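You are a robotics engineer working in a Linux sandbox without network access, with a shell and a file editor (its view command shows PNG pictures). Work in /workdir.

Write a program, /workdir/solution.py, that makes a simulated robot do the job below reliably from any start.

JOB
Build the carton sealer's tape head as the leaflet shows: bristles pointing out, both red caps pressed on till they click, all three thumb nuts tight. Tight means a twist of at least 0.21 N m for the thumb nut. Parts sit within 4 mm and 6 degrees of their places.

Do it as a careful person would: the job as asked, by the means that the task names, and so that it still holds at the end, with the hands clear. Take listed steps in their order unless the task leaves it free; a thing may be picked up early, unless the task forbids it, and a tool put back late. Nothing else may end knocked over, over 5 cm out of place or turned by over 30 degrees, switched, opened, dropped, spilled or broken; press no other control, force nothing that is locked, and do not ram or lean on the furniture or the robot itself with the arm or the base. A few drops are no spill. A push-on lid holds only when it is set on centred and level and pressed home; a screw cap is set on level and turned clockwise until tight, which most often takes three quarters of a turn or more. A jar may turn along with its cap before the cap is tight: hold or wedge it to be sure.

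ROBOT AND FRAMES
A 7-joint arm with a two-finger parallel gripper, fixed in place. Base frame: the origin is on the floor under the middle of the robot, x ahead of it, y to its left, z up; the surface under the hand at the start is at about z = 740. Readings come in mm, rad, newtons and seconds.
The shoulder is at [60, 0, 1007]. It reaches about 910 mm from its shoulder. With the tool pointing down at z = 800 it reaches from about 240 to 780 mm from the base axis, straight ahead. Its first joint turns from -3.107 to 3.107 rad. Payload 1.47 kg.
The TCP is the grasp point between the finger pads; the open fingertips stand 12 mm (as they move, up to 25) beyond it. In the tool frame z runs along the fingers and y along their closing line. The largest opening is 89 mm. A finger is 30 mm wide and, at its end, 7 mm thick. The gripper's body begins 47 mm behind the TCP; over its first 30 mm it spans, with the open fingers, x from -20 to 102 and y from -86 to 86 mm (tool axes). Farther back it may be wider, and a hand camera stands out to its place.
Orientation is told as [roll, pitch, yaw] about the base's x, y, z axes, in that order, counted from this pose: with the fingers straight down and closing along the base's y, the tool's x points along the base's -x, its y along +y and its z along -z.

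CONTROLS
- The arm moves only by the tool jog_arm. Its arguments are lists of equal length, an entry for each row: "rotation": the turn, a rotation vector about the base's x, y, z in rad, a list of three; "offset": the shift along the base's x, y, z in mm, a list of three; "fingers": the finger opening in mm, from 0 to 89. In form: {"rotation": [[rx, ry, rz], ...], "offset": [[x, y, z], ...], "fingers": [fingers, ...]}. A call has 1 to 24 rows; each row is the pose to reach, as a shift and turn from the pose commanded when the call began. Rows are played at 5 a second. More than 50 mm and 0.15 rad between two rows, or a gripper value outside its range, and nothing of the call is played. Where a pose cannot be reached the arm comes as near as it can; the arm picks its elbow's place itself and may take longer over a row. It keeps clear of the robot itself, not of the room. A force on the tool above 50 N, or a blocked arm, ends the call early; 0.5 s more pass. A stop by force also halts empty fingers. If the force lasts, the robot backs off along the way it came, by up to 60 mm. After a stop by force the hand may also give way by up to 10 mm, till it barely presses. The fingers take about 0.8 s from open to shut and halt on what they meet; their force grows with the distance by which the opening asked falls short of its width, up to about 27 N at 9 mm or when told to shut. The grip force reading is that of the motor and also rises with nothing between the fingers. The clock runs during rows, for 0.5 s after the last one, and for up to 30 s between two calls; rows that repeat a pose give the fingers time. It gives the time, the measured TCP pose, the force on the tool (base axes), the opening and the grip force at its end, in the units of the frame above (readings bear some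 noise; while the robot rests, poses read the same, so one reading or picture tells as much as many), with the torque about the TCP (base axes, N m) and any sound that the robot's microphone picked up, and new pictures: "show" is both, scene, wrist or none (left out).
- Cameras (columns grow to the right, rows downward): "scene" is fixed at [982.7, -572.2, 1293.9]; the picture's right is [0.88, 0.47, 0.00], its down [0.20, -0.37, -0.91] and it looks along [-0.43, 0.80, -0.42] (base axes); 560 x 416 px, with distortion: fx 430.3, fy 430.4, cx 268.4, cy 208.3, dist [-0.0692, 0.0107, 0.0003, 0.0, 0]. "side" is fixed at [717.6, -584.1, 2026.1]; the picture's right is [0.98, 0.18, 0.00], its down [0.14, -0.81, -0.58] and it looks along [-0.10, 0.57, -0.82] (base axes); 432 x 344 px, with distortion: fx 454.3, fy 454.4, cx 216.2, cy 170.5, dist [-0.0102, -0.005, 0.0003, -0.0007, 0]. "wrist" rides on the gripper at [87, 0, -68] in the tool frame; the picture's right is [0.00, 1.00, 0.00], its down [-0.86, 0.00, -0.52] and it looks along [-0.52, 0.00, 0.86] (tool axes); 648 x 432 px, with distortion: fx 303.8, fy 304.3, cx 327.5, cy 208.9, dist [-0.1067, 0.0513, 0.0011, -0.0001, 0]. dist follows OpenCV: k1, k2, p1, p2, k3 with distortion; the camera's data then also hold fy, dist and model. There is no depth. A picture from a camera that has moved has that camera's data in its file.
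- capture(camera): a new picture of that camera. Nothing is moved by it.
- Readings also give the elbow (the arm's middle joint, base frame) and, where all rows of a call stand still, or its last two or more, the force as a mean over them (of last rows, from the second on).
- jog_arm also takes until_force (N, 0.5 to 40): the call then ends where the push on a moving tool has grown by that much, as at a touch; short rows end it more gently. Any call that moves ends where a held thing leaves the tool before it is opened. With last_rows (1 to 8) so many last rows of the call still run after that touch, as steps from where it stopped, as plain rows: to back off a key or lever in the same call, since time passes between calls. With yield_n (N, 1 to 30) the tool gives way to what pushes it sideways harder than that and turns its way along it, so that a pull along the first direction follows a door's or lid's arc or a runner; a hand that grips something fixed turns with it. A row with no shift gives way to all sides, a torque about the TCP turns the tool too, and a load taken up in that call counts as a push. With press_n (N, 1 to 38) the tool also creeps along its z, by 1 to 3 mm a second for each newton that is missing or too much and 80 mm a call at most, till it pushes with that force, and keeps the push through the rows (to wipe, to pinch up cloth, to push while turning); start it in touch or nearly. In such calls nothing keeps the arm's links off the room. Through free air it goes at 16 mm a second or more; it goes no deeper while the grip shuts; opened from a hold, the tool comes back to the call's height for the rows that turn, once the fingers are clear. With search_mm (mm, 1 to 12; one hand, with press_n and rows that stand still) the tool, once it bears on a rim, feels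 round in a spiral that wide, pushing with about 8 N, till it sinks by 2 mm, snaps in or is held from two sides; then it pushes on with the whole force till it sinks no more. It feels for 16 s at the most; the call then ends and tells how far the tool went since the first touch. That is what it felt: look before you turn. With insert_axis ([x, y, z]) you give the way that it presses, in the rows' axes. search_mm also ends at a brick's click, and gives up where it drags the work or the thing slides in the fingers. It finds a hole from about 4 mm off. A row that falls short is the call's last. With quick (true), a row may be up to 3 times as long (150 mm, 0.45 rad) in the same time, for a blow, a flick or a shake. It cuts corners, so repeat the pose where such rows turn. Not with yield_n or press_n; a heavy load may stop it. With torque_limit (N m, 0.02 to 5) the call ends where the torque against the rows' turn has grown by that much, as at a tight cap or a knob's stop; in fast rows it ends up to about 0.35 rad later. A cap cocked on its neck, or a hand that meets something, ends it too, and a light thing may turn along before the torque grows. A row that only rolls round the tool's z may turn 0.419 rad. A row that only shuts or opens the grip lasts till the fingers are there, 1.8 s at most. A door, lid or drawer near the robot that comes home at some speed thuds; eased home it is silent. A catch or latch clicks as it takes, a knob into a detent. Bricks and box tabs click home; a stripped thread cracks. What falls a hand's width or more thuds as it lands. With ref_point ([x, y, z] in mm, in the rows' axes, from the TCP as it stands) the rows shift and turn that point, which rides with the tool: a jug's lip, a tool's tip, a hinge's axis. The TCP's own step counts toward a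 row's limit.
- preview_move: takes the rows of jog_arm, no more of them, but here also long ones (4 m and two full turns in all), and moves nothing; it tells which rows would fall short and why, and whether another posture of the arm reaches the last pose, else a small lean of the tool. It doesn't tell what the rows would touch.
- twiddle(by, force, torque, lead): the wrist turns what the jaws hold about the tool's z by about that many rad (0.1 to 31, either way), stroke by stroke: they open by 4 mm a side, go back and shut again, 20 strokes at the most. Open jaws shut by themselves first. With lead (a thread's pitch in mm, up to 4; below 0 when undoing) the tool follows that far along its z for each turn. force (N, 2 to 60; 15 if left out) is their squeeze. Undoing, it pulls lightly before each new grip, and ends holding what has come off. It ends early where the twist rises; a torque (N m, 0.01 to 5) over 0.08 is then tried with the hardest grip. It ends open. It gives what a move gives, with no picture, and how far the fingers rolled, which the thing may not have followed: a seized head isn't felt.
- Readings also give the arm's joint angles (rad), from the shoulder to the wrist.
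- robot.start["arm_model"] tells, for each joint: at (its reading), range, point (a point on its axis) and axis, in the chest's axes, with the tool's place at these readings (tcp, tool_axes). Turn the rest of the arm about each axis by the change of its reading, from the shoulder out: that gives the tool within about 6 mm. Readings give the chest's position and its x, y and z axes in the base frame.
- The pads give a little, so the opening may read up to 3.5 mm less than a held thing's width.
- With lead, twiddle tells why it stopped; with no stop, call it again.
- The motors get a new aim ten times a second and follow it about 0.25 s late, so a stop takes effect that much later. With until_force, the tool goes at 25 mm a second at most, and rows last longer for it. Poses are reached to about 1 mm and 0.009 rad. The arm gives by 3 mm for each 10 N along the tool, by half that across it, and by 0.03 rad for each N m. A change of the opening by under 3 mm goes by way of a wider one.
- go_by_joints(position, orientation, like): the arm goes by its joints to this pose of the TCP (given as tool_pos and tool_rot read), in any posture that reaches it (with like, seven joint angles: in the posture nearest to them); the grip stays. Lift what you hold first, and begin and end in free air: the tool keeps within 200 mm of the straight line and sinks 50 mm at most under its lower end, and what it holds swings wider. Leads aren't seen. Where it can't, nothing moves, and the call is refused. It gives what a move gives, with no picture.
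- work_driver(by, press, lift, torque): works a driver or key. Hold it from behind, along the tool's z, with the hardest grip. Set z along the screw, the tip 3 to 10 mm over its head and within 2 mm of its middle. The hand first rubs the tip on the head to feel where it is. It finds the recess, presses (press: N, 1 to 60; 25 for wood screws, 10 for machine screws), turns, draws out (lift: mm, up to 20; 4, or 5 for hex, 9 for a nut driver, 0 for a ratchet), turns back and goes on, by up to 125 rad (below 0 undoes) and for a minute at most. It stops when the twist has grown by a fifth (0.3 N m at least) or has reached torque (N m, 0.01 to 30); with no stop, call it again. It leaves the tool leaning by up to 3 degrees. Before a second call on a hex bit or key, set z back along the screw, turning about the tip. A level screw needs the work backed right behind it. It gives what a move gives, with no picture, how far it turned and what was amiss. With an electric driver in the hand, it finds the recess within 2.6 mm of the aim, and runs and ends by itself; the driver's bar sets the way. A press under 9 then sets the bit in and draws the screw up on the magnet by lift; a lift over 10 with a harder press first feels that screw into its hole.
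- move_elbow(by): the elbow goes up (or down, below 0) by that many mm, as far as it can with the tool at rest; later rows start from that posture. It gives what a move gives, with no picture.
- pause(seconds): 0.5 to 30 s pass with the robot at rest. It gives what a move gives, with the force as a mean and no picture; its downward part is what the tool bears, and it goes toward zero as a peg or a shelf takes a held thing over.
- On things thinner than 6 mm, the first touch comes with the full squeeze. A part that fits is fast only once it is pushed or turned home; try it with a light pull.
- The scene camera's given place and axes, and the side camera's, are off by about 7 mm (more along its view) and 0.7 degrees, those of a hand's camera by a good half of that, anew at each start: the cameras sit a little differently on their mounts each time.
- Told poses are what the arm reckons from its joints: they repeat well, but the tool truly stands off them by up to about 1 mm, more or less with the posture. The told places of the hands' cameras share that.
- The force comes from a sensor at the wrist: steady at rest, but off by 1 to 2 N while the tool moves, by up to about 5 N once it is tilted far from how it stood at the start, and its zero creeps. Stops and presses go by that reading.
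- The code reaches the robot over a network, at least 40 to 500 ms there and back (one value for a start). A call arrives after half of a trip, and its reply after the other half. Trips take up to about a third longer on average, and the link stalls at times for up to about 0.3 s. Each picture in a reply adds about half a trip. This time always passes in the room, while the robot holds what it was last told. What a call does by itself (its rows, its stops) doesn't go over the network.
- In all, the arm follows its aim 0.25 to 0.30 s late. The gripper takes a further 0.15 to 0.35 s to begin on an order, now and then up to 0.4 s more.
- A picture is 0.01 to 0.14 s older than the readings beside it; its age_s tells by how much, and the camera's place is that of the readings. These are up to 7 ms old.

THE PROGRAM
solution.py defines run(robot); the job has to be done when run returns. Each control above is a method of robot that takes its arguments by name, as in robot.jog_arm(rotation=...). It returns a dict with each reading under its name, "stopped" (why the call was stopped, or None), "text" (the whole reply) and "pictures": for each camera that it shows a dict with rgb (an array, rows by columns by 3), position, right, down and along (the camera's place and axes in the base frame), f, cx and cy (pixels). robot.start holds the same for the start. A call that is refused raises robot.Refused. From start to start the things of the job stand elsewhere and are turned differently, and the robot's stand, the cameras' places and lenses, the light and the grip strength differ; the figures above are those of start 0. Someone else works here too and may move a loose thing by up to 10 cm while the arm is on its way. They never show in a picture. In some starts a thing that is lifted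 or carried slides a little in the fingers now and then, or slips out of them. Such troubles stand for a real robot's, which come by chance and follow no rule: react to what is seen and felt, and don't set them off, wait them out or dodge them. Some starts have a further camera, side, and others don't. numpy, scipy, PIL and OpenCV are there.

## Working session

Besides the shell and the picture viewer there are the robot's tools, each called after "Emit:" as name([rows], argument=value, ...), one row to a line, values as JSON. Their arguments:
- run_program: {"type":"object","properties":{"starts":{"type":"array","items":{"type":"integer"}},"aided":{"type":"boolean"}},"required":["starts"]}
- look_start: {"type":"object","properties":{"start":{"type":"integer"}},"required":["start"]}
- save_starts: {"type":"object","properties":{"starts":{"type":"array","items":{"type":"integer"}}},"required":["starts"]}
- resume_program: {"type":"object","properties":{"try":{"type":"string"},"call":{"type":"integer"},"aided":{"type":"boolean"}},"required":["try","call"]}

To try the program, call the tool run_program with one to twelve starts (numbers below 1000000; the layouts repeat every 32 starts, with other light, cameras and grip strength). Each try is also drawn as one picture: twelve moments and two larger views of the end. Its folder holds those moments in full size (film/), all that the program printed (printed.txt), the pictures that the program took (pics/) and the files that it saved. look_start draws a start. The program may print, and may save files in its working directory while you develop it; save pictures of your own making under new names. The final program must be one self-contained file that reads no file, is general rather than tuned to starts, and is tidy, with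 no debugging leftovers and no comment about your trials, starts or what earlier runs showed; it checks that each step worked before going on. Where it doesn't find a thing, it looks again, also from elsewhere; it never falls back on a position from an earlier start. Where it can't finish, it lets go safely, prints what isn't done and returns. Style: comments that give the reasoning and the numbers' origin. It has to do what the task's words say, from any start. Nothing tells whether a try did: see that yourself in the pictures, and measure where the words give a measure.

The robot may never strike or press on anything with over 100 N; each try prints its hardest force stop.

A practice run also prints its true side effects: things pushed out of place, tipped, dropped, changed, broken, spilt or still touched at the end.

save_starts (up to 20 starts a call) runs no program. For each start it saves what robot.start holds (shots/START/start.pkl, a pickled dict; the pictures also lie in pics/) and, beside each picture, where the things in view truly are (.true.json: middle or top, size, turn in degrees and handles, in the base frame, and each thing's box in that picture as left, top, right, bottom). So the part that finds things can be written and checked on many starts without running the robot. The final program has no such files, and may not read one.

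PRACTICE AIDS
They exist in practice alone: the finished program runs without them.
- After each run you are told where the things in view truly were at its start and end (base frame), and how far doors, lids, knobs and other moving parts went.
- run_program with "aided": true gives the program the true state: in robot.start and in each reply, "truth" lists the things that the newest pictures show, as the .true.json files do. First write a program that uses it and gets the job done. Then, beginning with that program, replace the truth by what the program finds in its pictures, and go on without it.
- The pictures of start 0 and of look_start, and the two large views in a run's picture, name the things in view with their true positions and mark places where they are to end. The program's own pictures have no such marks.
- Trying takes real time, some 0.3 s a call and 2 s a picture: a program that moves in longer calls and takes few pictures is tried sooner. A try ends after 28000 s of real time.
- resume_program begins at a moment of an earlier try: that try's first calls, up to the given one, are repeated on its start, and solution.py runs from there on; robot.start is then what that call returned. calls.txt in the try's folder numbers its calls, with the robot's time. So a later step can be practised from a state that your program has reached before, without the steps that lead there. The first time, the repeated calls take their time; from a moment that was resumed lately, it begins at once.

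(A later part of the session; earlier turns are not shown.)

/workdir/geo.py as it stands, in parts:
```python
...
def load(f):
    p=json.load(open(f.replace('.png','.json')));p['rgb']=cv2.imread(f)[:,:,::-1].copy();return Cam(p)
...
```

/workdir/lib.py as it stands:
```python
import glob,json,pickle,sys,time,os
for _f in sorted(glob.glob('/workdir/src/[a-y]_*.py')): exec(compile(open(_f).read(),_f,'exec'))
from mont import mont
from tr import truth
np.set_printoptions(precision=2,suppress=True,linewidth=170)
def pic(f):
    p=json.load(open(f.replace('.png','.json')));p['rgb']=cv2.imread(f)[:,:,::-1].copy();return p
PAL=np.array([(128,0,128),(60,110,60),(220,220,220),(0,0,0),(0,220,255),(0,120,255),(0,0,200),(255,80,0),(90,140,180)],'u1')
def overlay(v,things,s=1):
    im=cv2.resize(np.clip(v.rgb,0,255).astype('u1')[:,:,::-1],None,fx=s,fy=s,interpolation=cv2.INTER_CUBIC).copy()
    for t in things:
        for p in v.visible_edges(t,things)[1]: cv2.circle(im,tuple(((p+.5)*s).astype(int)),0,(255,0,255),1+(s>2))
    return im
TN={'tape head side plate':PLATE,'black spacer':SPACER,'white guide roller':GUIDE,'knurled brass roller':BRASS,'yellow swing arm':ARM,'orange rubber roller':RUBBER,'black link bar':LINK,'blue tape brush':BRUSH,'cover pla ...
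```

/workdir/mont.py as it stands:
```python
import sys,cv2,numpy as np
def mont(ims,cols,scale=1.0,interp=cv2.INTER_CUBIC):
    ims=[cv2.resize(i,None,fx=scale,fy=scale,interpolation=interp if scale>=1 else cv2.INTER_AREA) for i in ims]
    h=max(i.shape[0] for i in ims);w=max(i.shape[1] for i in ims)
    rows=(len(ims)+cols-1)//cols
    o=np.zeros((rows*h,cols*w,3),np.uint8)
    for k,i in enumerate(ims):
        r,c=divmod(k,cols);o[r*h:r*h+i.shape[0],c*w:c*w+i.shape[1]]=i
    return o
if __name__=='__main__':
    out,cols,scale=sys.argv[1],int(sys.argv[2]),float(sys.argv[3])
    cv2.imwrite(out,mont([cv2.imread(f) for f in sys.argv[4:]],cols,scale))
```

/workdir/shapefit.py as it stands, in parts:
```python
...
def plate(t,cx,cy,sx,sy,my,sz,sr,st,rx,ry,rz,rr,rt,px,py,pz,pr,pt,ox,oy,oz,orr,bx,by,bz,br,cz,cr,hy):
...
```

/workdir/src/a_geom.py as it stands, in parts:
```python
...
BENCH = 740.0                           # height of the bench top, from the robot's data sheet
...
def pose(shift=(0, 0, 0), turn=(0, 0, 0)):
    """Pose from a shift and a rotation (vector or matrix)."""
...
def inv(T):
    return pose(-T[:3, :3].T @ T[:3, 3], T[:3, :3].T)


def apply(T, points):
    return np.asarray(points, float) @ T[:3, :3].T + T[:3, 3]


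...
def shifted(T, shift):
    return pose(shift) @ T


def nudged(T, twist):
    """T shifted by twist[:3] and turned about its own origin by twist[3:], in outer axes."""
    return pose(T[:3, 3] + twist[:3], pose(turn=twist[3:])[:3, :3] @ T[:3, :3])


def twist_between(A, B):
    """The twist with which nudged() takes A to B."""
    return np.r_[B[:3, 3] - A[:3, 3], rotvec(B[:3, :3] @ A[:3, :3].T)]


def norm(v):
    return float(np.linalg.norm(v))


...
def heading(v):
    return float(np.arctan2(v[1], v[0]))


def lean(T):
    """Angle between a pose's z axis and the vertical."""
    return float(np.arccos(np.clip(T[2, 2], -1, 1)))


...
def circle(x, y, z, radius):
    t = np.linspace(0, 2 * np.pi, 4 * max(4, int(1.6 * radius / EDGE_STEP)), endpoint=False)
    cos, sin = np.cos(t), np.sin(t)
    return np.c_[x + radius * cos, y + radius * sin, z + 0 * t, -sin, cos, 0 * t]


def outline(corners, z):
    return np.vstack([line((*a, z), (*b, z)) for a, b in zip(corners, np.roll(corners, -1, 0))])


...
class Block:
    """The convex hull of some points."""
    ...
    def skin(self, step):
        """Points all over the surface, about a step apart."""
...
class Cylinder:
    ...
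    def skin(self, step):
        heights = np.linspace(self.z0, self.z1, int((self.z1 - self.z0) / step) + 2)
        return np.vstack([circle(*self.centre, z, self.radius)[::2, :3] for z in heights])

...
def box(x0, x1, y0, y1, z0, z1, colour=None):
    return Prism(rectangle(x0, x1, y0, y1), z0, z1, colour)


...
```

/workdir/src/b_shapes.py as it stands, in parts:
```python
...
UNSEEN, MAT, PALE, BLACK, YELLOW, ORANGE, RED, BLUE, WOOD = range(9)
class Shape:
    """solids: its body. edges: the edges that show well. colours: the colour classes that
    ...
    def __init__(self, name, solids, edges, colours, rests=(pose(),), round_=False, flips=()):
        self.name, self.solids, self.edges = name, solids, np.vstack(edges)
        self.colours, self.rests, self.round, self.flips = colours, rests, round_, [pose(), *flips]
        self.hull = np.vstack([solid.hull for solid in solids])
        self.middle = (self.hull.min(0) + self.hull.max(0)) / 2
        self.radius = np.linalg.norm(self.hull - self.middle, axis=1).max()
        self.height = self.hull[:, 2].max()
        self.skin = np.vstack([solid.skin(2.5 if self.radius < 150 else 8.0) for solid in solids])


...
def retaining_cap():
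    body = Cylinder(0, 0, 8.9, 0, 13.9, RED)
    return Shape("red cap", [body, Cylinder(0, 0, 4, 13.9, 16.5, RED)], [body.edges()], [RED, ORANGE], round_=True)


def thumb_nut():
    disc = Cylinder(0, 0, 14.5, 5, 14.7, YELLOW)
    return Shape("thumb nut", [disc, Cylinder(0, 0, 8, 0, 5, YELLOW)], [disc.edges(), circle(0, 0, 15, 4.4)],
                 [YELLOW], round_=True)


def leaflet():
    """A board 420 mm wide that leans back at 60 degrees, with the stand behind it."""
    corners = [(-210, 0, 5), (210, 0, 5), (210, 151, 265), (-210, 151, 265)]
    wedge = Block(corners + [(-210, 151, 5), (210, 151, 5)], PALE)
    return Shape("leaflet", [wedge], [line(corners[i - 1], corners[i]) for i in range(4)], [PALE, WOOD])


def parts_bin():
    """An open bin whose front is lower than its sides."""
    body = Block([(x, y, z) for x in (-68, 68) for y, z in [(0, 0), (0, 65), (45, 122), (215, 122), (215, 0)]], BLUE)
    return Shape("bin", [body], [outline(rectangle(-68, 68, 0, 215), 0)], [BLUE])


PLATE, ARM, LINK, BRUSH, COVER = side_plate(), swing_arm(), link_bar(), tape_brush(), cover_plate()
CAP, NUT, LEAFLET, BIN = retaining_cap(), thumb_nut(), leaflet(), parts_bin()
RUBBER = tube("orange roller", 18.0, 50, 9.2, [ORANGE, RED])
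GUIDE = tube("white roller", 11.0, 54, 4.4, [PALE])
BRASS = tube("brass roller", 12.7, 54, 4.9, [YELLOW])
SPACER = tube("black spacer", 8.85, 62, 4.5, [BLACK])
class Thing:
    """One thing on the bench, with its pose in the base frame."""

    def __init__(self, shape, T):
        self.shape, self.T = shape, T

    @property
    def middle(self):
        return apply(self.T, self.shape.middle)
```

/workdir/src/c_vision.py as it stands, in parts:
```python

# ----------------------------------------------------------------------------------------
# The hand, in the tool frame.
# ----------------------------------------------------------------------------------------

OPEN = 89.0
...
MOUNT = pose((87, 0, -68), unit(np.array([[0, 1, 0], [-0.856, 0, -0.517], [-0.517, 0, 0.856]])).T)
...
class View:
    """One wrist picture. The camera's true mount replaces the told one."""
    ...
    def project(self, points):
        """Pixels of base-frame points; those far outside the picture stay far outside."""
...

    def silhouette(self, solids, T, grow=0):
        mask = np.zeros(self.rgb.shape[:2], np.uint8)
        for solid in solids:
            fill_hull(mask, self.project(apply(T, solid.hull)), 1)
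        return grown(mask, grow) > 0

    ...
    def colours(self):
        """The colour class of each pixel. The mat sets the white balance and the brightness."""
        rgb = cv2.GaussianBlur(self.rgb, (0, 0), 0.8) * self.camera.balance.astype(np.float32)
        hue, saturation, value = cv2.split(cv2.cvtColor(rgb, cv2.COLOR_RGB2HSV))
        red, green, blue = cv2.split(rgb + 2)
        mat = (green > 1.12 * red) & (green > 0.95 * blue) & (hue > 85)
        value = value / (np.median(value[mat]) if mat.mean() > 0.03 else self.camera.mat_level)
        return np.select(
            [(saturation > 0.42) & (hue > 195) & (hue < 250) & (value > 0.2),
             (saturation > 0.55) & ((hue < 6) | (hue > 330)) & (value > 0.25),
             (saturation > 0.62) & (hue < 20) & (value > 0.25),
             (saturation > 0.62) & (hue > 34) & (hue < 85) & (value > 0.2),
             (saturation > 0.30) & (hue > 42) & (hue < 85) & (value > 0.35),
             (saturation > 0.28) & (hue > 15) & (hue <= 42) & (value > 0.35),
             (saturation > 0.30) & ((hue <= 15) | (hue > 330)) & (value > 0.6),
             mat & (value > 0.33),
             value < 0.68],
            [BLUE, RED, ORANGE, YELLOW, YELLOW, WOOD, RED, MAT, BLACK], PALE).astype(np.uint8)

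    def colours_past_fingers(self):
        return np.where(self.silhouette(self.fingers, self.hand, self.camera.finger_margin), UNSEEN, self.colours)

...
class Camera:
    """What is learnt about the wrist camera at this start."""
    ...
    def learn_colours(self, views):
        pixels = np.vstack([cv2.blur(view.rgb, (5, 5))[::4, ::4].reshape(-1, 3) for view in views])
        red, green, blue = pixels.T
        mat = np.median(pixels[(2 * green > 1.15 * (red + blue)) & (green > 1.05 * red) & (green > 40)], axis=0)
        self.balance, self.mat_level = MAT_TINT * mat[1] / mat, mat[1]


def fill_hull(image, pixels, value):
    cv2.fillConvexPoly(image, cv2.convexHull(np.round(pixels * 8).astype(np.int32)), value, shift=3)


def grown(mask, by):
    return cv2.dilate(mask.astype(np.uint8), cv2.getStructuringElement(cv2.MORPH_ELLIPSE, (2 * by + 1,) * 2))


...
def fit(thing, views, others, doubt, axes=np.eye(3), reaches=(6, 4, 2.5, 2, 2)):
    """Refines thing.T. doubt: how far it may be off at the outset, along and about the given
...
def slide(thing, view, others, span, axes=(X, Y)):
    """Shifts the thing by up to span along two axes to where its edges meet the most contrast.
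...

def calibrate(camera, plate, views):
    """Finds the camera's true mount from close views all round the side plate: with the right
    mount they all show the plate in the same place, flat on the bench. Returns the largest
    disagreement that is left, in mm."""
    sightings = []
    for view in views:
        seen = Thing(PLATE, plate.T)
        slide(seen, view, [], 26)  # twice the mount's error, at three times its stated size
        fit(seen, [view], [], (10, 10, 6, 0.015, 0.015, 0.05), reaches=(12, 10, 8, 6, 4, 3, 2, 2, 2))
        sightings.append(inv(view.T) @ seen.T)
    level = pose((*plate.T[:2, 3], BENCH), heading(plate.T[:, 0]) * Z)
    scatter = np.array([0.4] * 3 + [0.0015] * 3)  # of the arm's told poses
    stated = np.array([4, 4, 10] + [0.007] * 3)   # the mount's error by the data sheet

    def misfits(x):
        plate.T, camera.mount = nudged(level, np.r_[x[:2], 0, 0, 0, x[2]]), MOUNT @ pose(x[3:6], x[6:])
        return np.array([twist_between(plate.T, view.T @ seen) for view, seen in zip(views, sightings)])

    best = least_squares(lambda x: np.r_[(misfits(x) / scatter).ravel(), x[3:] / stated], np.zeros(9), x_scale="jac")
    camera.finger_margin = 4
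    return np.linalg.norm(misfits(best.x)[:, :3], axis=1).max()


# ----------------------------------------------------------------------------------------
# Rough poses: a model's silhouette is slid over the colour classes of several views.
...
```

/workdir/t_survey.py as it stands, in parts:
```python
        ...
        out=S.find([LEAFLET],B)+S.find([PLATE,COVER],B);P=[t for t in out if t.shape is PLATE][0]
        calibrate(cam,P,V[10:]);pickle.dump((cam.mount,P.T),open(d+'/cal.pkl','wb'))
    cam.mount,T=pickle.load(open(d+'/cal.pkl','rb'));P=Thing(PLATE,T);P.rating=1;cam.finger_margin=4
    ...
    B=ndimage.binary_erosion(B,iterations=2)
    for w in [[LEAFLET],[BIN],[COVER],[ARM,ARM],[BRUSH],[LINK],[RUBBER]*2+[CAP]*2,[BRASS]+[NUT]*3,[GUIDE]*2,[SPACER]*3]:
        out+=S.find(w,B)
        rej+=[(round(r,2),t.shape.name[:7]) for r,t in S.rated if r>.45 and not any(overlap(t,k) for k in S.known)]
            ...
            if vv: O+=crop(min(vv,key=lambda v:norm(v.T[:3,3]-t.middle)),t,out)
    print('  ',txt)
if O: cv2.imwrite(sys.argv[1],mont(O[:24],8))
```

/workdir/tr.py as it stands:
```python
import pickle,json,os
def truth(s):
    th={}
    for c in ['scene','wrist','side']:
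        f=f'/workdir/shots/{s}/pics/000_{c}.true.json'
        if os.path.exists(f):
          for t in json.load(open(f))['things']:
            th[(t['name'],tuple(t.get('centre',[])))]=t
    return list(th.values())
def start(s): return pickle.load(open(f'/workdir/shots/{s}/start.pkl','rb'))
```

View /workdir/v/a.png

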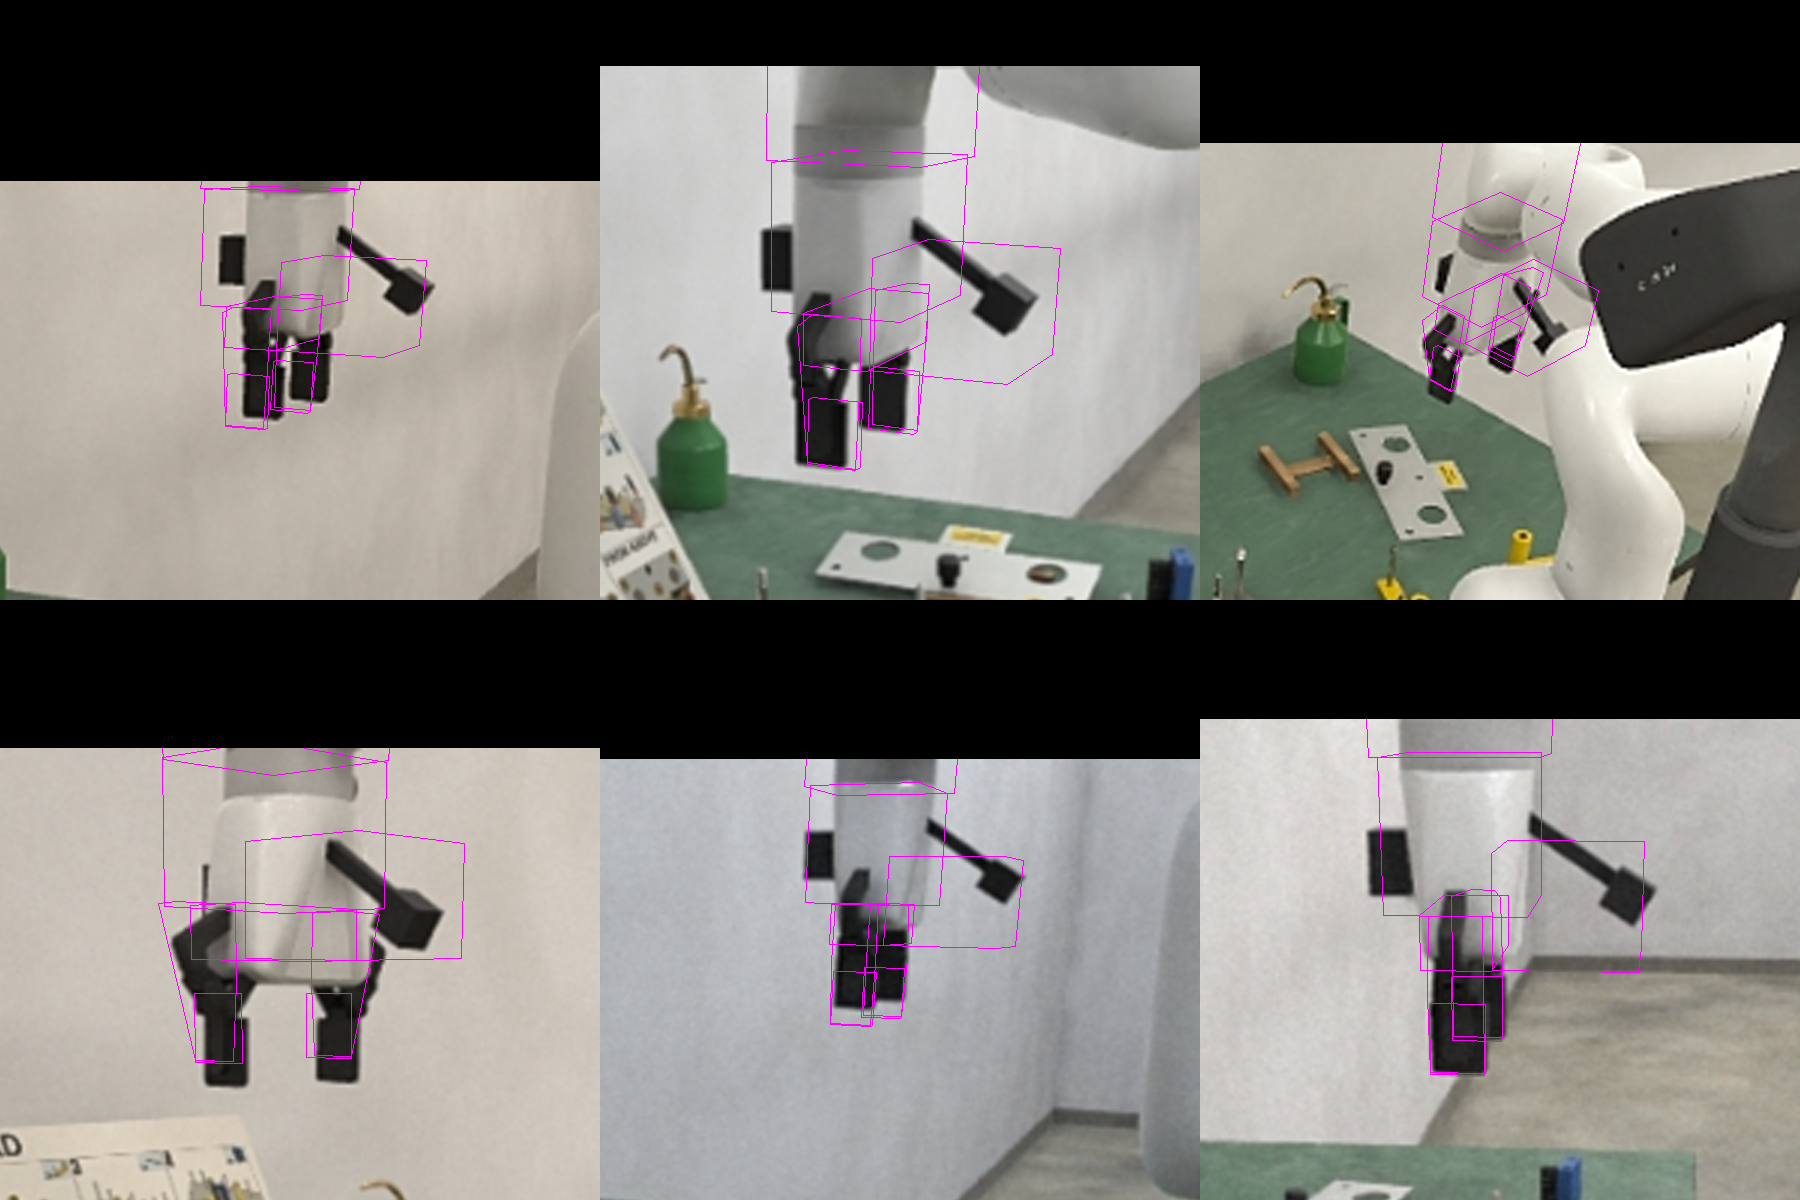

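```bash
cd /workdir && export OMP_NUM_THREADS=1 OPENBLAS_NUM_THREADS=1 && python3 - <<'E'
s=open('src/c_vision.py').read()
# split search into its own file
a=s.index('# ----------------------------------------------------------------------------------------\n# Rough poses')
s=s[:a].rstrip()+'\n'
s=s.replace('''

# ----------------------------------------------------------------------------------------
# Pictures.''','''

# Behind the fingers, from the data sheet and the scene camera's pictures: the gripper's body,
# the camera on its stalk, the tab opposite, and the wrist.
BODY = [Block([(x * wide, y * 52, z) for wide, z in ((20, -47), (40, -150)) for x in (-1, 1) for y in (-1, 1)]),
        box(30, 112, -16, 16, -135, -64), box(-60, -30, -8, 8, -128, -86), box(-46, 46, -46, 46, -295, -150)]


# ----------------------------------------------------------------------------------------
# Pictures.''')
a=s.index('def calibrate(')
s=s[:a]+'''def calibrate(camera, plate, views):
    """Finds the camera's true mount from views all round the side plate: with the right mount
    they all show the plate in one place, flat on the bench. Returns whether they then do."""
    sightings = {}
    for view in views:
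        seen = Thing(PLATE, plate.T)
        slide(seen, view, [], 26)  # twice the mount's error, at three times its stated size
        if fit(seen, [view], [], (10, 10, 10, 0.015, 0.015, 0.05), reaches=(12, 10, 8, 6, 4, 3, 2, 2, 2)) > 0.7:
            sightings[view] = inv(view.T) @ seen.T
    if len(sightings) < 3:
        return False
    level = pose((*plate.T[:2, 3], BENCH), heading(plate.T[:, 0]) * Z)
    # A sighting scatters by 0.4 mm and 1.5 mrad from 200 mm away, and more from farther off.
    scatter = np.outer([norm(seen[:3, 3]) / 200 for seen in sightings.values()], [0.4] * 3 + [0.0015] * 3)
    stated = np.array([4, 4, 10] + [0.007] * 3)  # the mount's error by the data sheet

    def misfits(x):
        plate.T, camera.mount = nudged(level, np.r_[x[:2], 0, 0, 0, x[2]]), MOUNT @ pose(x[3:6], x[6:])
        return np.array([twist_between(plate.T, view.T @ seen) for view, seen in sightings.items()]) / scatter

    best = least_squares(lambda x: np.r_[misfits(x).ravel(), x[3:] / stated], np.zeros(9), x_scale="jac", loss="soft_l1")
    camera.finger_margin = 4
    return (np.abs(misfits(best.x)[:, :3]).max(1) < 3).sum() > 0.7 * len(views)
'''
open('src/c_vision.py','w').write(s)

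s=open('src/b_shapes.py').read()
s=s.replace('''PLATE, ARM, LINK''','''def peg_board():
    pegs = [Cylinder(x, y, 3.3, 9, 31, WOOD) for x in (-93, -31, 31, 93) for y in (-35, 35)]
    board = box(-120, 120, -62, 62, 0, 9, WOOD)
    return Shape("peg board", [board, *pegs], [outline(board.corners, 9)], [WOOD], flips=[pose(turn=np.pi * Z)])


PLATE, ARM, LINK''')
s=s.replace("CAP, NUT, LEAFLET, BIN = retaining_cap(), thumb_nut(), leaflet(), parts_bin()","CAP, NUT, LEAFLET, BIN, BOARD = retaining_cap(), thumb_nut(), leaflet(), parts_bin(), peg_board()")
s=s.replace("""        self.height = self.hull[:, 2].max()
""","""        self.height = self.hull[:, 2].max()
        self.bounds = box(*np.c_[self.hull.min(0), self.hull.max(0)].ravel())
""")
s=s.replace('''    """One thing on the bench, with its pose in the base frame."""

    def __init__(self, shape, T):
        self.shape, self.T = shape, T
''','''    """One thing on the bench, with its pose in the base frame."""

    def __init__(self, shape, T):
        self.shape, self.T, self.mounted = shape, T, False
''')
open('src/b_shapes.py','w').write(s)
E
cat > src/d_search.py <<'E'


# ----------------------------------------------------------------------------------------
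# Rough poses: a model's silhouette is slid over the colour classes of several views.
# ----------------------------------------------------------------------------------------

SHOULDER = np.array([60.0, 0.0, 1007.0])  # from the data sheet
CELL = 4.0                                # mm in the bench's map: a quarter of the narrowest part
MAP = np.stack(np.meshgrid(np.arange(-300, 1300, CELL), np.arange(-1100, 1100, CELL), indexing="ij"), -1)
MAP_RADIUS = np.linalg.norm(MAP - SHOULDER[:2], axis=2)
FIXTURES = [LEAFLET, BIN, BOARD]
# All that is to be found, the large things first, as they would pass for small ones of their
# colour. Shapes that look alike are in one group and compete for each patch.
INVENTORY = [[LEAFLET], [BIN], [PLATE, COVER], [BOARD], [ARM] * 2, [BRUSH], [LINK], [RUBBER] * 2 + [CAP] * 2,
             [BRASS] + [NUT] * 3, [GUIDE] * 2, [SPACER] * 3]
FOUND = 0.58  # least rating of a find; a thing in plain view rates 0.7 to 0.95


def cell_of(point):
    return tuple(np.clip(np.round((point[:2] - MAP[0, 0]) / CELL).astype(int), 0, np.array(MAP.shape[:2]) - 1))


class Search:
    """Looks for things in some views. What is known is blanked out of them."""

    def __init__(self, views, known=()):
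        self.views, self.known = views, []
        self.colours = [view.colours_past_fingers() for view in views]
        self.pixels = {}
        for thing in known:
            self.accept(thing)

    def accept(self, thing):
        self.known.append(thing)
        for view, colours in zip(self.views, self.colours):
            blank = view.silhouette(thing.shape.solids, thing.T, 8 if thing.shape is BIN else 2)
            if thing.shape is not LEAFLET:  # whose print has every colour
                blank[blank] = np.isin(colours[blank], thing.shape.colours + [BLACK, PALE] * (thing.shape is not BOARD))
            colours[blank] = UNSEEN

    def share(self, classes, height):
        """Map of the share of the views that show one of these classes at that height; nan
        where none shows anything."""
        if height not in self.pixels:
            points = np.dstack([MAP[::5, ::5] + 2 * CELL, np.full(MAP[::5, ::5].shape[:2], BENCH + height)])
            self.pixels[height] = [cv2.resize(view.project(points).astype(np.float32), None, fx=5, fy=5) for view in self.views]
        seen = np.array([cv2.remap(c, p, None, cv2.INTER_NEAREST) for c, p in zip(self.colours, self.pixels[height])])
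        count = (seen != UNSEEN).sum(0)
        return np.isin(np.arange(WOOD + 1), classes)[seen].sum(0) / np.where(count, count, np.nan)

    def bench(self):
        """Map of the bench top: the hull of the large stretches of mat."""
        labels, count = ndimage.label(ndimage.binary_opening(self.share([MAT], 0) > 0.5, iterations=3))
        sizes = np.bincount(labels.ravel())[1:]
        hull = np.zeros(labels.shape, np.uint8)
        if count:
            fill_hull(hull, np.argwhere(np.isin(labels, 1 + np.flatnonzero(sizes > 0.05 * sizes.max())))[:, ::-1], 1)
        return hull > 0

    def spots(self, shape, region):
        """Places in the region where there is enough of the shape's colour, the best first."""
        share = np.nan_to_num(self.share(shape.colours[:1], 10 if shape.height < 35 or shape.radius > 60 else 25))
        width = np.ptp(shape.solids[0].hull[:, :2], axis=0).min() / CELL
        share = cv2.GaussianBlur(share * region, (0, 0), width / 4)
        spots = []
        while share.max() > 0.25 and len(spots) < 14:
            row, column = np.unravel_index(share.argmax(), share.shape)
            spots.append(MAP[row, column])
            cv2.circle(share, (int(column), int(row)), int(0.8 * shape.radius / CELL), 0, -1)
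        return spots

    def match(self, shape, rest, spot):
        """The best pose of a shape in one way of resting near a spot. Views and silhouettes
        are thrown onto a level plane, where a shift of the thing shifts its silhouette."""
        cell = max(1.5, shape.radius / 22)
        level = BENCH + min(apply(rest, shape.solids[0].hull.mean(0))[2], 40)
        half, play = int(1.5 * shape.radius / cell) + 3, int(0.9 * shape.radius / cell)
        steps = cell * np.arange(-half - play, half + play + 1)
        plane = np.stack(np.meshgrid(spot[0] + steps, spot[1] + steps, level), -1)[:, :, 0]
        tiles = [(view.T[:3, 3], cv2.remap(colours, view.project(plane).astype(np.float32), None, cv2.INTER_NEAREST))
                 for view, colours in zip(self.views, self.colours) if view.shows(plane[half:-half:play - 1, half:-half:play - 1])]
        tiles.sort(key=lambda tile: -np.isin(tile[1][half:-half, half:-half], shape.colours).sum())
        layers = [(eye, [np.isin(tile, c).astype(np.float32) for c in (shape.colours, [BLACK], range(1, WOOD + 1))])
                  for eye, tile in tiles[:4]]
        turns = 1 if shape.round and abs(rest[2, 2]) > 0.9 else 18 if len(shape.flips) > 1 else 36
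        best = (-np.inf, None)
        for yaw in np.radians(10) * np.arange(turns if layers else 0):
            T = pose(turn=yaw * Z) @ rest
            T = shifted(T, np.r_[spot - apply(T, shape.middle)[:2], BENCH])
            gain = 0
            for eye, (own, black, seen) in layers:
                drawn = np.zeros((2 * half + 1,) * 2, np.uint8)
                for solid in shape.painted:
                    rays = apply(T, solid.hull) - eye
                    flat = eye[:2] + rays[:, :2] * (level - eye[2]) / np.minimum(rays[:, 2:], -20)
                    fill_hull(drawn, (flat - spot) / cell + half, 1 if solid.colour in shape.colours else 2)
                ring = grown(drawn > 0, 2) - (drawn > 0)
                for layer, template in ((own, 2.0 * (drawn == 1) + (drawn == 2) - 0.7 * ring),
                                        (black, 2.0 * (drawn == 2)), (seen, -1.0 * (drawn > 0))):
                    if template.any():
                        gain = gain + cv2.matchTemplate(layer, template.astype(np.float32), cv2.TM_CCORR)
            if np.ndim(gain) and gain.max() > best[0]:
                row, column = np.unravel_index(gain.argmax(), gain.shape)
                best = (gain.max(), shifted(T, (cell * (column - play), cell * (row - play), 0)))
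        return best[1]

    def likeness(self, thing):
        """How well the thing's silhouette is filled with its colour, less what spills over;
        nan unless some view shows most of it."""
        counts, most = np.zeros(4), 0.0
        for view, colours in zip(self.views, self.colours):
            pixels = view.project(apply(thing.T, thing.shape.skin[::7]))
            inside = view.inside(pixels, 0)
            if inside.any():
                (left, top), (right, bottom) = np.maximum(pixels.min(0) - 12, 0).astype(int), (pixels.max(0) + 12).astype(int)
                body, colours = (a[top:bottom, left:right] for a in (view.silhouette(thing.shape.painted, thing.T), colours))
                ring = (grown(body, 4) > grown(body, 1)) & (colours != UNSEEN)
                inner = colours[body & (colours != UNSEEN)]
                filled = np.isin(inner, thing.shape.colours).sum()
                if BLACK not in thing.shape.colours:  # bores, bristles and the knob are dark
                    filled += min((inner == BLACK).sum(), 0.25 * filled)
                counts += [filled, len(inner), np.isin(colours[ring], thing.shape.colours).sum(), ring.sum()]
                most = max(most, inside.mean() * len(inner) / max(body.sum(), 1))
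        if most < (0.15 if thing.shape in FIXTURES else 0.55):
            return np.nan
        return counts[0] / counts[1] - 0.5 * counts[2] / max(counts[3], 1)

    def settle(self, thing):
        """Fits a roughly placed thing to the edges and rates the result, 1 being perfect."""
        if thing.shape is BIN:  # its model is only an envelope
            return self.likeness(thing)
        views = [view for view in self.views if view.shows(apply(thing.T, thing.shape.hull))]
        reaches = (14, 10, 7, 4, 2.5, 2) if thing.shape.radius > 60 else (5, 3, 2, 2)
        return 0.5 * (fit(thing, views, self.known, resting_doubt(thing), reaches=reaches) + self.likeness(thing))

    def supported(self, thing):
        """A roller or spacer stands higher than the bench just where the peg board is."""
        if not thing.shape.round or lean(thing.T) > 0.5:
            return True
        on_board = any(overlap(thing, board) for board in self.known if board.shape is BOARD)
        return on_board == (thing.T[2, 3] > BENCH + 4.5)

    def find(self, wanted, region):
        """Finds up to one thing for each shape in the list."""
        rated = []
        for shape in dict.fromkeys(wanted):
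            for spot in self.spots(shape, region):
                poses = [self.match(shape, rest, spot) for rest in shape.rests]
                things = [Thing(shape, T) for T in poses if T is not None]
                rated += [(self.settle(t), t) for t in things
                          if region[cell_of(t.middle)] and self.supported(t) and self.likeness(t) > 0.35]
        found, wanted = [], list(wanted)
        for rating, thing in sorted((pair for pair in rated if pair[0] > FOUND), key=lambda pair: -pair[0]):
            if thing.shape in wanted and not any(overlap(thing, t) for t in self.known if t.shape is not BOARD):
                thing.rating = rating  #DEV
                wanted.remove(thing.shape)
                found.append(thing)
                self.accept(thing)
        self.rated = rated  #DEV
        return found


def resting_doubt(thing):
    """A thing at rest can only be shifted and turned on the bench, but the cover plate may lean
    on its wooden rest."""
    return (10, 10, 15, 0.2, 0.2, 0.2) if thing.shape is COVER else (10, 10, 0.05, 1e-4, 1e-4, 0.2)


def overlap(a, b):
    """Whether two things would stand inside each other."""
    if norm(a.middle - b.middle) > a.shape.radius + b.shape.radius:
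        return False
    bodies = [apply(t.T, t.shape.solids[0].hull)[:, :2] for t in (a, b)]
    footprints = [cv2.convexHull((0.15 * body.mean(0) + 0.85 * body).astype(np.float32)) for body in bodies]
    return cv2.intersectConvexConvex(*footprints)[0] > 1
E
python3 - <<'E'
s=open('src/c_vision.py').read()
s=s.replace('''    def silhouette(self''','''    def shows(self, points):
        return self.inside(self.project(points), 0).any()

    def silhouette(self''')
open('src/c_vision.py','w').write(s)
s=open('src/b_shapes.py').read()
s=s.replace("""        self.hull = np.vstack([solid.hull for solid in solids])
""","""        self.painted = [solid for solid in solids if solid.colour is not None]  # bare pins mirror any colour
        self.hull = np.vstack([solid.hull for solid in solids])
""")
open('src/b_shapes.py','w').write(s)
s=open('t_survey.py').read()
s=s.replace("calibrate(cam,P,V[10:]);","print(calibrate(cam,P,V[10:]+[v for v in V[:10] if v.inside(v.project(P.middle),70)]),twist_between(pose(),inv(MOUNT)@cam.mount)*[1,1,1,1e3,1e3,1e3]);")
a=s.index("    for w in [[LEAF");b=s.index("\n",a)
s=s[:a]+"    for w in INVENTORY:\n        w=[k for k in w if k is not PLATE]"+s[b:]
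s=s.replace("out+=S.find(w,B)","out+=S.find(w,B if w[0] in FIXTURES else B&(MAP_RADIUS<1000))")
s=s.replace("    print('  ',txt)","    print('  ',txt,[round(t.rating,2) for t in out if t.shape is BOARD]);pickle.dump([(t.shape.name,t.T) for t in out],open(d+'/things.pkl','wb'))")
open('t_survey.py','w').write(s)
E
rm runs/007*/cal.pkl
(python3 t_survey.py v/a.png runs/007_start{0,1,5,13} > /tmp/o1 2>&1 &  python3 t_survey.py v/b.png runs/007_start{8,16,17,4} > /tmp/o2 2>&1; wait; cat /tmp/o1 /tmp/o2)
```

```text
True [ 1.87 -0.6   4.53  4.56 -2.93  4.91]
runs/007_start0 22 t 8.8 19.8 rej orange  0.53 swing a 0.45
    [np.float64(0.88)]
True [ 1.89 -2.05  2.04 -7.96 -5.6   0.84]
runs/007_start1 20 t 9.9 21.0 rej white r 0.58 white r 0.55 black s 0.52
    [np.float64(0.85)]
True [ 0.44  0.46 -4.04 -5.58  1.61 -0.87]
runs/007_start5 22 t 8.6 20.7 rej 
   bin 0.70;  [np.float64(0.87)]
True [3.62 2.26 5.2  0.21 4.59 4.04]
runs/007_start13 21 t 7.2 19.4 rej white r 0.57 white r 0.56 white r 0.56
    [np.float64(0.87)]
True [ 4.33 -1.67 -4.82  1.4  12.13 -2.31]
runs/007_start8 22 t 9.2 18.7 rej thumb n 0.91 thumb n 0.91 thumb n 0.85
   bin 0.70;  [np.float64(0.87)]
True [ 1.62 -7.24 -3.54  0.75  2.98  1.89]
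runs/007_start16 22 t 9.7 20.7 rej 
    [np.float64(0.9)]
True [  0.18  -5.09 -16.69  -3.48   2.2   -2.43]
runs/007_start17 21 t 7.9 24.6 rej thumb n 0.91 thumb n 0.91 thumb n 0.91
   leaflet 0.59;  [np.float64(0.87)]
True [ 0.61 -2.61 -5.56 -4.17  2.33 -1.6 ]
runs/007_start4 19 t 9.6 22.7 rej red cap 0.91 orange  0.48 tape br 0.47
    [np.float64(0.82)]
```

```bash
cd /workdir && export OMP_NUM_THREADS=1 OPENBLAS_NUM_THREADS=1 && python3 - <<'E'
s=open('src/d_search.py').read()
a=s.index('def overlap(')
s=s[:a]+'''def overlap(a, b):
    """Whether two things would stand inside each other: no direction parts their bodies."""
    directions = circle(0, 0, 0, 12)[:, :3] / 12
    one, other = (apply(t.T, t.shape.solids[0].hull) @ directions.T for t in (a, b))
    return (one.max(0) - other.min(0)).min() > 3
'''
open('src/d_search.py','w').write(s)
E
python3 - <<'E'
from lib import *
O=[]
SH={s.name:s for g in INVENTORY for s in g}
def crop(v,p,things,n=60):
    c=v.project(p).astype(int);im=cv2.copyMakeBorder(overlay(v,things,2),2*n,2*n,2*n,2*n,0);cl=cv2.copyMakeBorder(cv2.resize(PAL[v.colours],None,fx=2,fy=2,interpolation=0),2*n,2*n,2*n,2*n,0)
    return [a[2*c[1]:2*c[1]+4*n,2*c[0]:2*c[0]+4*n] for a in (im,cl)]
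for s in (1,13,17,4):
    d=f'runs/007_start{s}';cam=Camera();V=[View(pic(f),89,cam) for f in sorted(glob.glob(d+'/pics/*wrist.png'))[1:14]]
    cam.learn_colours(V[:10]);cam.mount=pickle.load(open(d+'/cal.pkl','rb'))[0];cam.finger_margin=4
    out=[Thing(SH[n],T) for n,T in pickle.load(open(d+'/things.pkl','rb'))]
    print(s,[k.name for k in SH.values() if sum(t.shape is k for t in out)<sum(g.count(k) for g in INVENTORY)])
    for k in truth(s):
        c=np.array(k['centre'])
        if min(norm(t.middle-c) for t in out)>6:
            print(s,k);vv=[v for v in V if v.inside(v.project(c),0) and v.colours_past_fingers()[tuple(v.project(c).astype(int)[::-1])]]
            for v in sorted(vv,key=lambda v:norm(v.T[:3,3]-c))[:2]: O+=crop(v,c,out)
cv2.imwrite('v/a.png',mont(O,8))
E
```

```text
1 ['bin', 'black spacer']
1 {'name': 'black spacer', 'centre': [137.0, 448.0, 771.0], 'size': [18.0, 18.0, 62.0], 'yaw': 52.0, 'tilt': 0, 'foot_top_z': [740.0, 802.0], 'box': [84, 168, 93, 185]}
13 ['bin']
17 ['bin']
4 ['bin', 'thumb nut']
```

View /workdir/v/a.png

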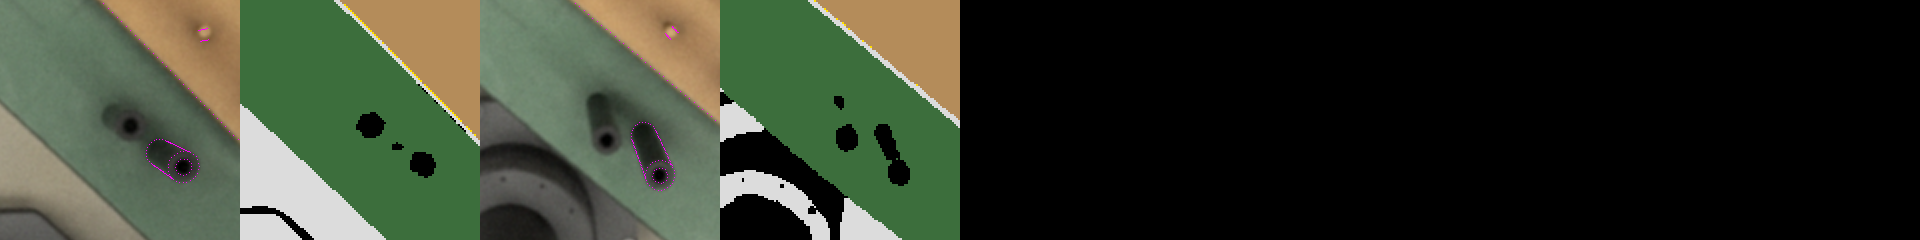

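```bash
cd /workdir && export OMP_NUM_THREADS=1 OPENBLAS_NUM_THREADS=1 && sed -i 's/mat & (value > 0.33)/mat \& (value > 0.5)/' src/c_vision.py && python3 - <<'E'
s=open('src/d_search.py').read()
s=s.replace('''    def supported(self, thing):
        """A roller or spacer stands higher than the bench just where the peg board is."""
        if not thing.shape.round or lean(thing.T) > 0.5:
            return True
''','''    def plausible(self, thing, region):
        """A part lies in the region, and stands higher than the bench just where the peg board is."""
        if thing.shape not in FIXTURES and not region[cell_of(thing.middle)]:
            return False
        if not thing.shape.round or lean(thing.T) > 0.5:
            return True
''')
s=s.replace('''for t in things
                          if region[cell_of(t.middle)] and self.supported(t) and self.likeness(t) > 0.35]''','''for t in things if self.plausible(t, region) and self.likeness(t) > 0.35]''')
open('src/d_search.py','w').write(s)
s=open('t_survey.py').read()
s=s.replace("[round(t.rating,2) for t in out if t.shape is BOARD]","[k.name for k in {s for g in INVENTORY for s in g} if sum(t.shape is k for t in out)<sum(g.count(k) for g in INVENTORY)]")
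s=s.replace("if O: cv2","    Q+=[overlay(V[i],out) for i in (2,3,4)]\ncv2.imwrite(sys.argv[1].replace('.png','2.png'),mont(Q,3))\nif O: cv2").replace("O=[]\n","O=[];Q=[]\n",1)
open('t_survey.py','w').write(s)
E
(python3 t_survey.py v/a.png runs/007_start{1,13,17,4} > /tmp/o1 2>&1 &  python3 t_survey.py v/b.png runs/007_start{8,16,0,5} > /tmp/o2 2>&1; wait; cat /tmp/o1 /tmp/o2)
```

```text
runs/007_start1 22 t 0.0 18.8 rej 
   black s 0.62;  []
runs/007_start13 22 t 0.0 17.9 rej 
    []
runs/007_start17 22 t 0.0 23.2 rej white r 0.67 white r 0.66
   leaflet 0.59; bin 0.69;  []
runs/007_start4 20 t 0.0 21.0 rej brass r 0.46 brass r 0.45
    ['thumb nut']
runs/007_start8 22 t 0.0 18.6 rej swing a 0.49 swing a 0.47 leaflet 0.45
   bin 0.70;  []
runs/007_start16 22 t 0.0 19.3 rej leaflet 0.48
    []
runs/007_start0 22 t 0.0 19.3 rej swing a 0.46
    []
runs/007_start5 22 t 0.0 20.5 rej 
    []
```

View /workdir/v/a2.png

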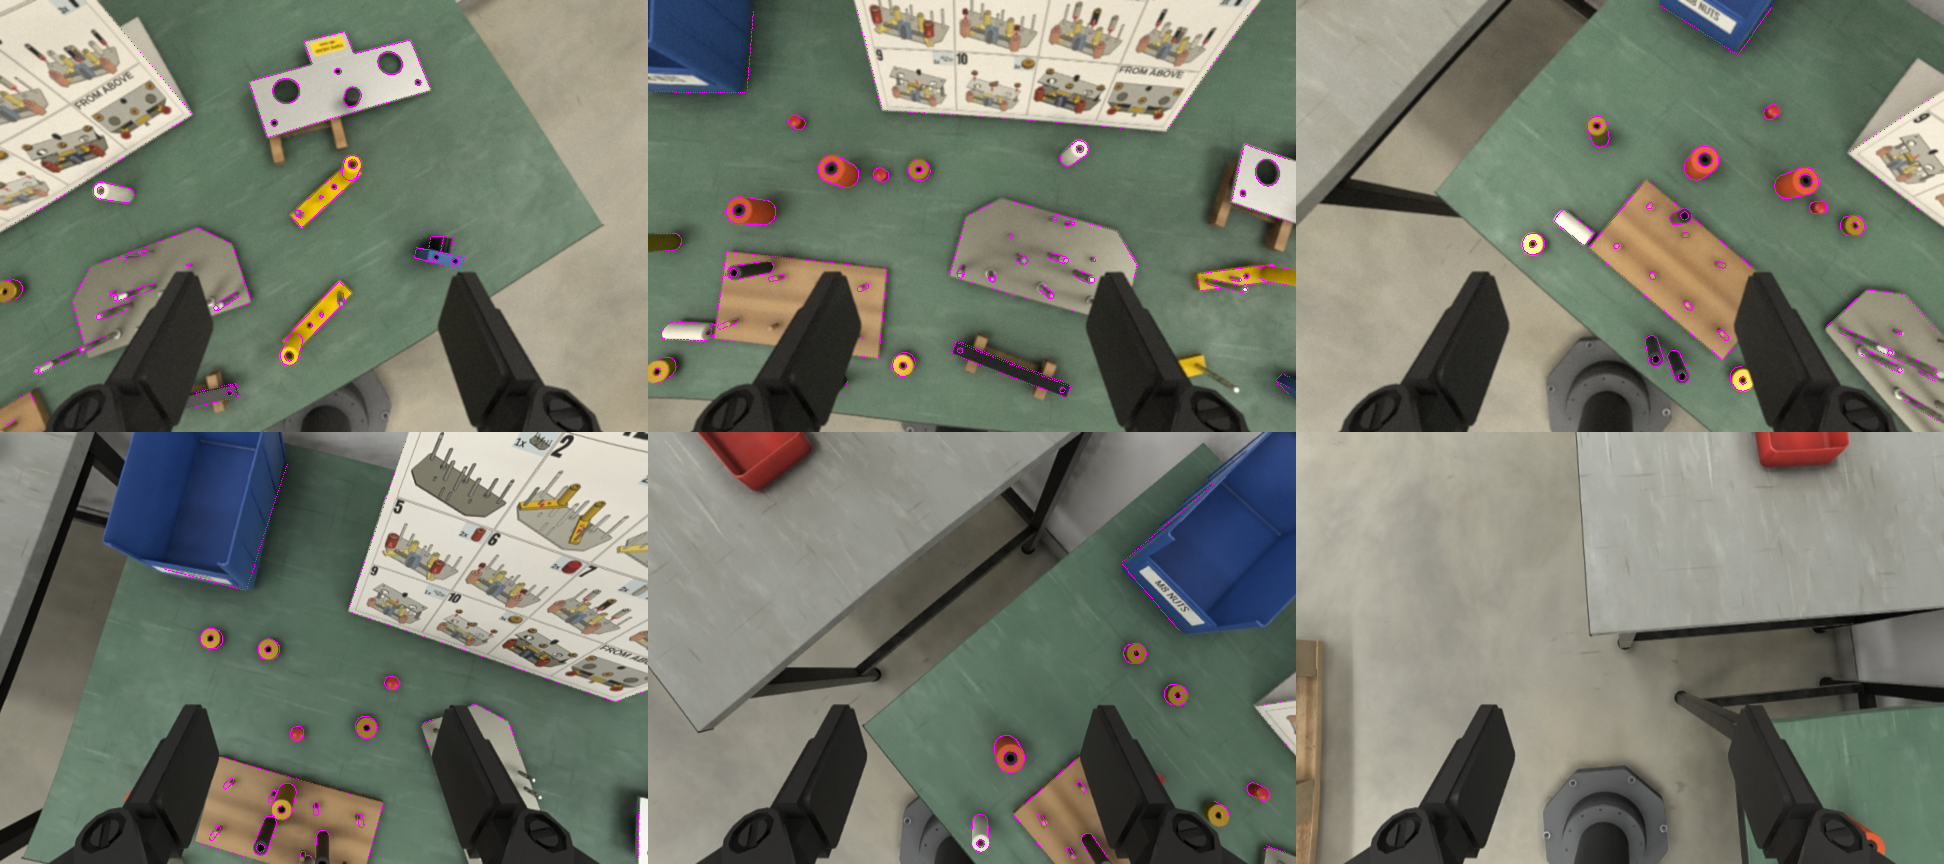

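```bash
cd /workdir && export OMP_NUM_THREADS=1 OPENBLAS_NUM_THREADS=1
cat > t_col.py <<'E'
from lib import *
SH={s.name:s for g in INVENTORY for s in g}
for d in sys.argv[1:]:
    cam=Camera();V=[View(pic(f),89,cam) for f in sorted(glob.glob(d+'/pics/*wrist.png'))[1:14]]
    cam.learn_colours(V[:10]);cam.mount=pickle.load(open(d+'/cal.pkl','rb'))[0];cam.finger_margin=4
    out=[Thing(SH[n],T) for n,T in pickle.load(open(d+'/things.pkl','rb'))]
    txt=f'{d[-7:]} bal {cam.balance} '
    for k in (NUT,BRASS,ARM,BOARD,RUBBER,CAP,GUIDE):
        P=[]
        for v in V:
            hsv=cv2.cvtColor(cv2.GaussianBlur(v.rgb,(0,0),.8)*cam.balance.astype('f4'),cv2.COLOR_RGB2HSV)
            for t in out:
                if t.shape is k: P.append(hsv[ndimage.binary_erosion(v.silhouette(k.painted,t.T),iterations=2)&(v.colours_past_fingers()>0)&(hsv[...,2]>35)])
        P=np.vstack(P);P[:,0]=(P[:,0]+60)%360-60;q=np.percentile(P,[12,88],axis=0)
        txt+=f'| {k.name[:5]} h{q[0,0]:.0f}-{q[1,0]:.0f} s{100*q[0,1]:.0f}-{100*q[1,1]:.0f} '
    print(txt)
E
python3 t_col.py runs/007_start*/
```

```text
start0/ bal [0.98 1.   1.  ] | thumb h44-53 s65-78 | brass h44-64 s60-86 | swing h50-53 s71-99 | peg b h34-38 s34-41 | orang h14-17 s61-78 | red c h2-5 s60-78 | white h77-114 s5-11 
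start1/ bal [0.92 1.   1.06] | thumb h44-61 s62-79 | brass h46-69 s52-81 | swing h51-53 s73-100 | peg b h35-39 s34-41 | orang h15-17 s61-78 | red c h2-6 s57-75 | white h103-148 s5-8 
tart13/ bal [0.89 1.   1.08] | thumb h44-79 s11-81 | brass h45-62 s57-85 | swing h50-53 s71-100 | peg b h34-36 s38-45 | orang h15-16 s67-79 | red c h2-5 s59-79 | white h111-144 s5-8 
tart16/ bal [1.   1.   1.03] | thumb h44-58 s52-76 | brass h44-64 s62-81 | swing h50-53 s74-100 | peg b h34-37 s34-41 | orang h14-17 s68-78 | red c h2-6 s57-77 | white h99-116 s4-8 
tart17/ bal [0.87 1.   1.14] | thumb h45-52 s66-79 | brass h48-63 s59-85 | swing h51-54 s76-100 | peg b h36-40 s32-40 | orang h15-17 s61-80 | red c h2-8 s55-79 | white h83-152 s6-13 
start4/ bal [0.94 1.   1.03] | thumb h44-53 s67-79 | brass h36-49 s64-92 | swing h51-53 s75-100 | peg b h35-39 s33-45 | orang h15-17 s58-78 | red c h2-6 s59-78 | white h48-129 s4-16 
start5/ bal [0.93 1.   1.04] | thumb h44-54 s65-79 | brass h45-73 s38-81 | swing h51-53 s75-100 | peg b h36-39 s32-40 | orang h15-17 s64-77 | red c h2-6 s56-74 | white h84-142 s5-11 
start8/ bal [1.   1.   0.97] | thumb h43-53 s64-76 | brass h46-65 s59-83 | swing h50-53 s69-99 | peg b h34-37 s34-41 | orang h14-17 s60-79 | red c h2-5 s56-73 | white h90-113 s6-10 
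```

```bash
cd /workdir && export OMP_NUM_THREADS=1 OPENBLAS_NUM_THREADS=1 && python3 - <<'E'
from lib import *
SH={s.name:s for g in INVENTORY for s in g}
d='runs/007_start4'
cam=Camera();V=[View(pic(f),89,cam) for f in sorted(glob.glob(d+'/pics/*wrist.png'))[1:14]]
cam.learn_colours(V[:10]);cam.mount=pickle.load(open(d+'/cal.pkl','rb'))[0];cam.finger_margin=4
out=[Thing(SH[n],T) for n,T in pickle.load(open(d+'/things.pkl','rb'))]
S=Search(V,[t for t in out if t.shape is not NUT]);B=S.bench()
for sp in S.spots(NUT,B):
    t=Thing(NUT,S.match(NUT,NUT.rests[0],sp));print(sp,t.middle,S.plausible(t,B),S.likeness(t),S.settle(t),[k.shape.name for k in out if overlap(t,k)])
E
```

```text
[644. 240.] [645.5  241.5  747.35] True 0.9769991699686551 0.9386943843766999 ['thumb nut']
[576.  80.] [577.5   81.5  747.35] True 0.9627645524234162 0.9478422563960551 []
[640. 324.] [637.   325.5  747.35] True 0.9587361022590468 0.9400225313479624 []
[628. 328.] [637.   326.5  747.35] True 0.9592056398730013 0.9400225313479624 []
[580.  92.] [577.    81.5  747.35] True 0.9769583268711289 0.9470417080804806 []
[648. 252.] [645.   241.5  747.35] True 0.980446660741911 0.9363981384746443 ['thumb nut']
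[656. 236.] [645.5  240.5  747.35] True 0.9542525530391529 0.9386983382215259 ['thumb nut']
[644. 336.] [638.   325.5  747.35] True 0.9592992656542589 0.9400327398285657 []
[580.  68.] [577.    81.5  747.35] True 0.9769583268711289 0.9470417080804806 []
[564.  84.] [577.5   81.   747.35] True 0.9643589214253777 0.9463442599313543 []
[632. 244.] [645.5  241.   747.35] True 0.9689852223314397 0.9398385491364254 ['thumb nut']
[640. 228.] [644.5  241.5  747.35] True 0.9770099715333725 0.9350788069777874 ['thumb nut']
[636. 312.] [637.5  325.5  747.35] True 0.9657108461330048 0.9417060330314642 []
[632. 340.] [638.   326.5  747.35] True 0.9609727636147971 0.9400225313479624 []
```

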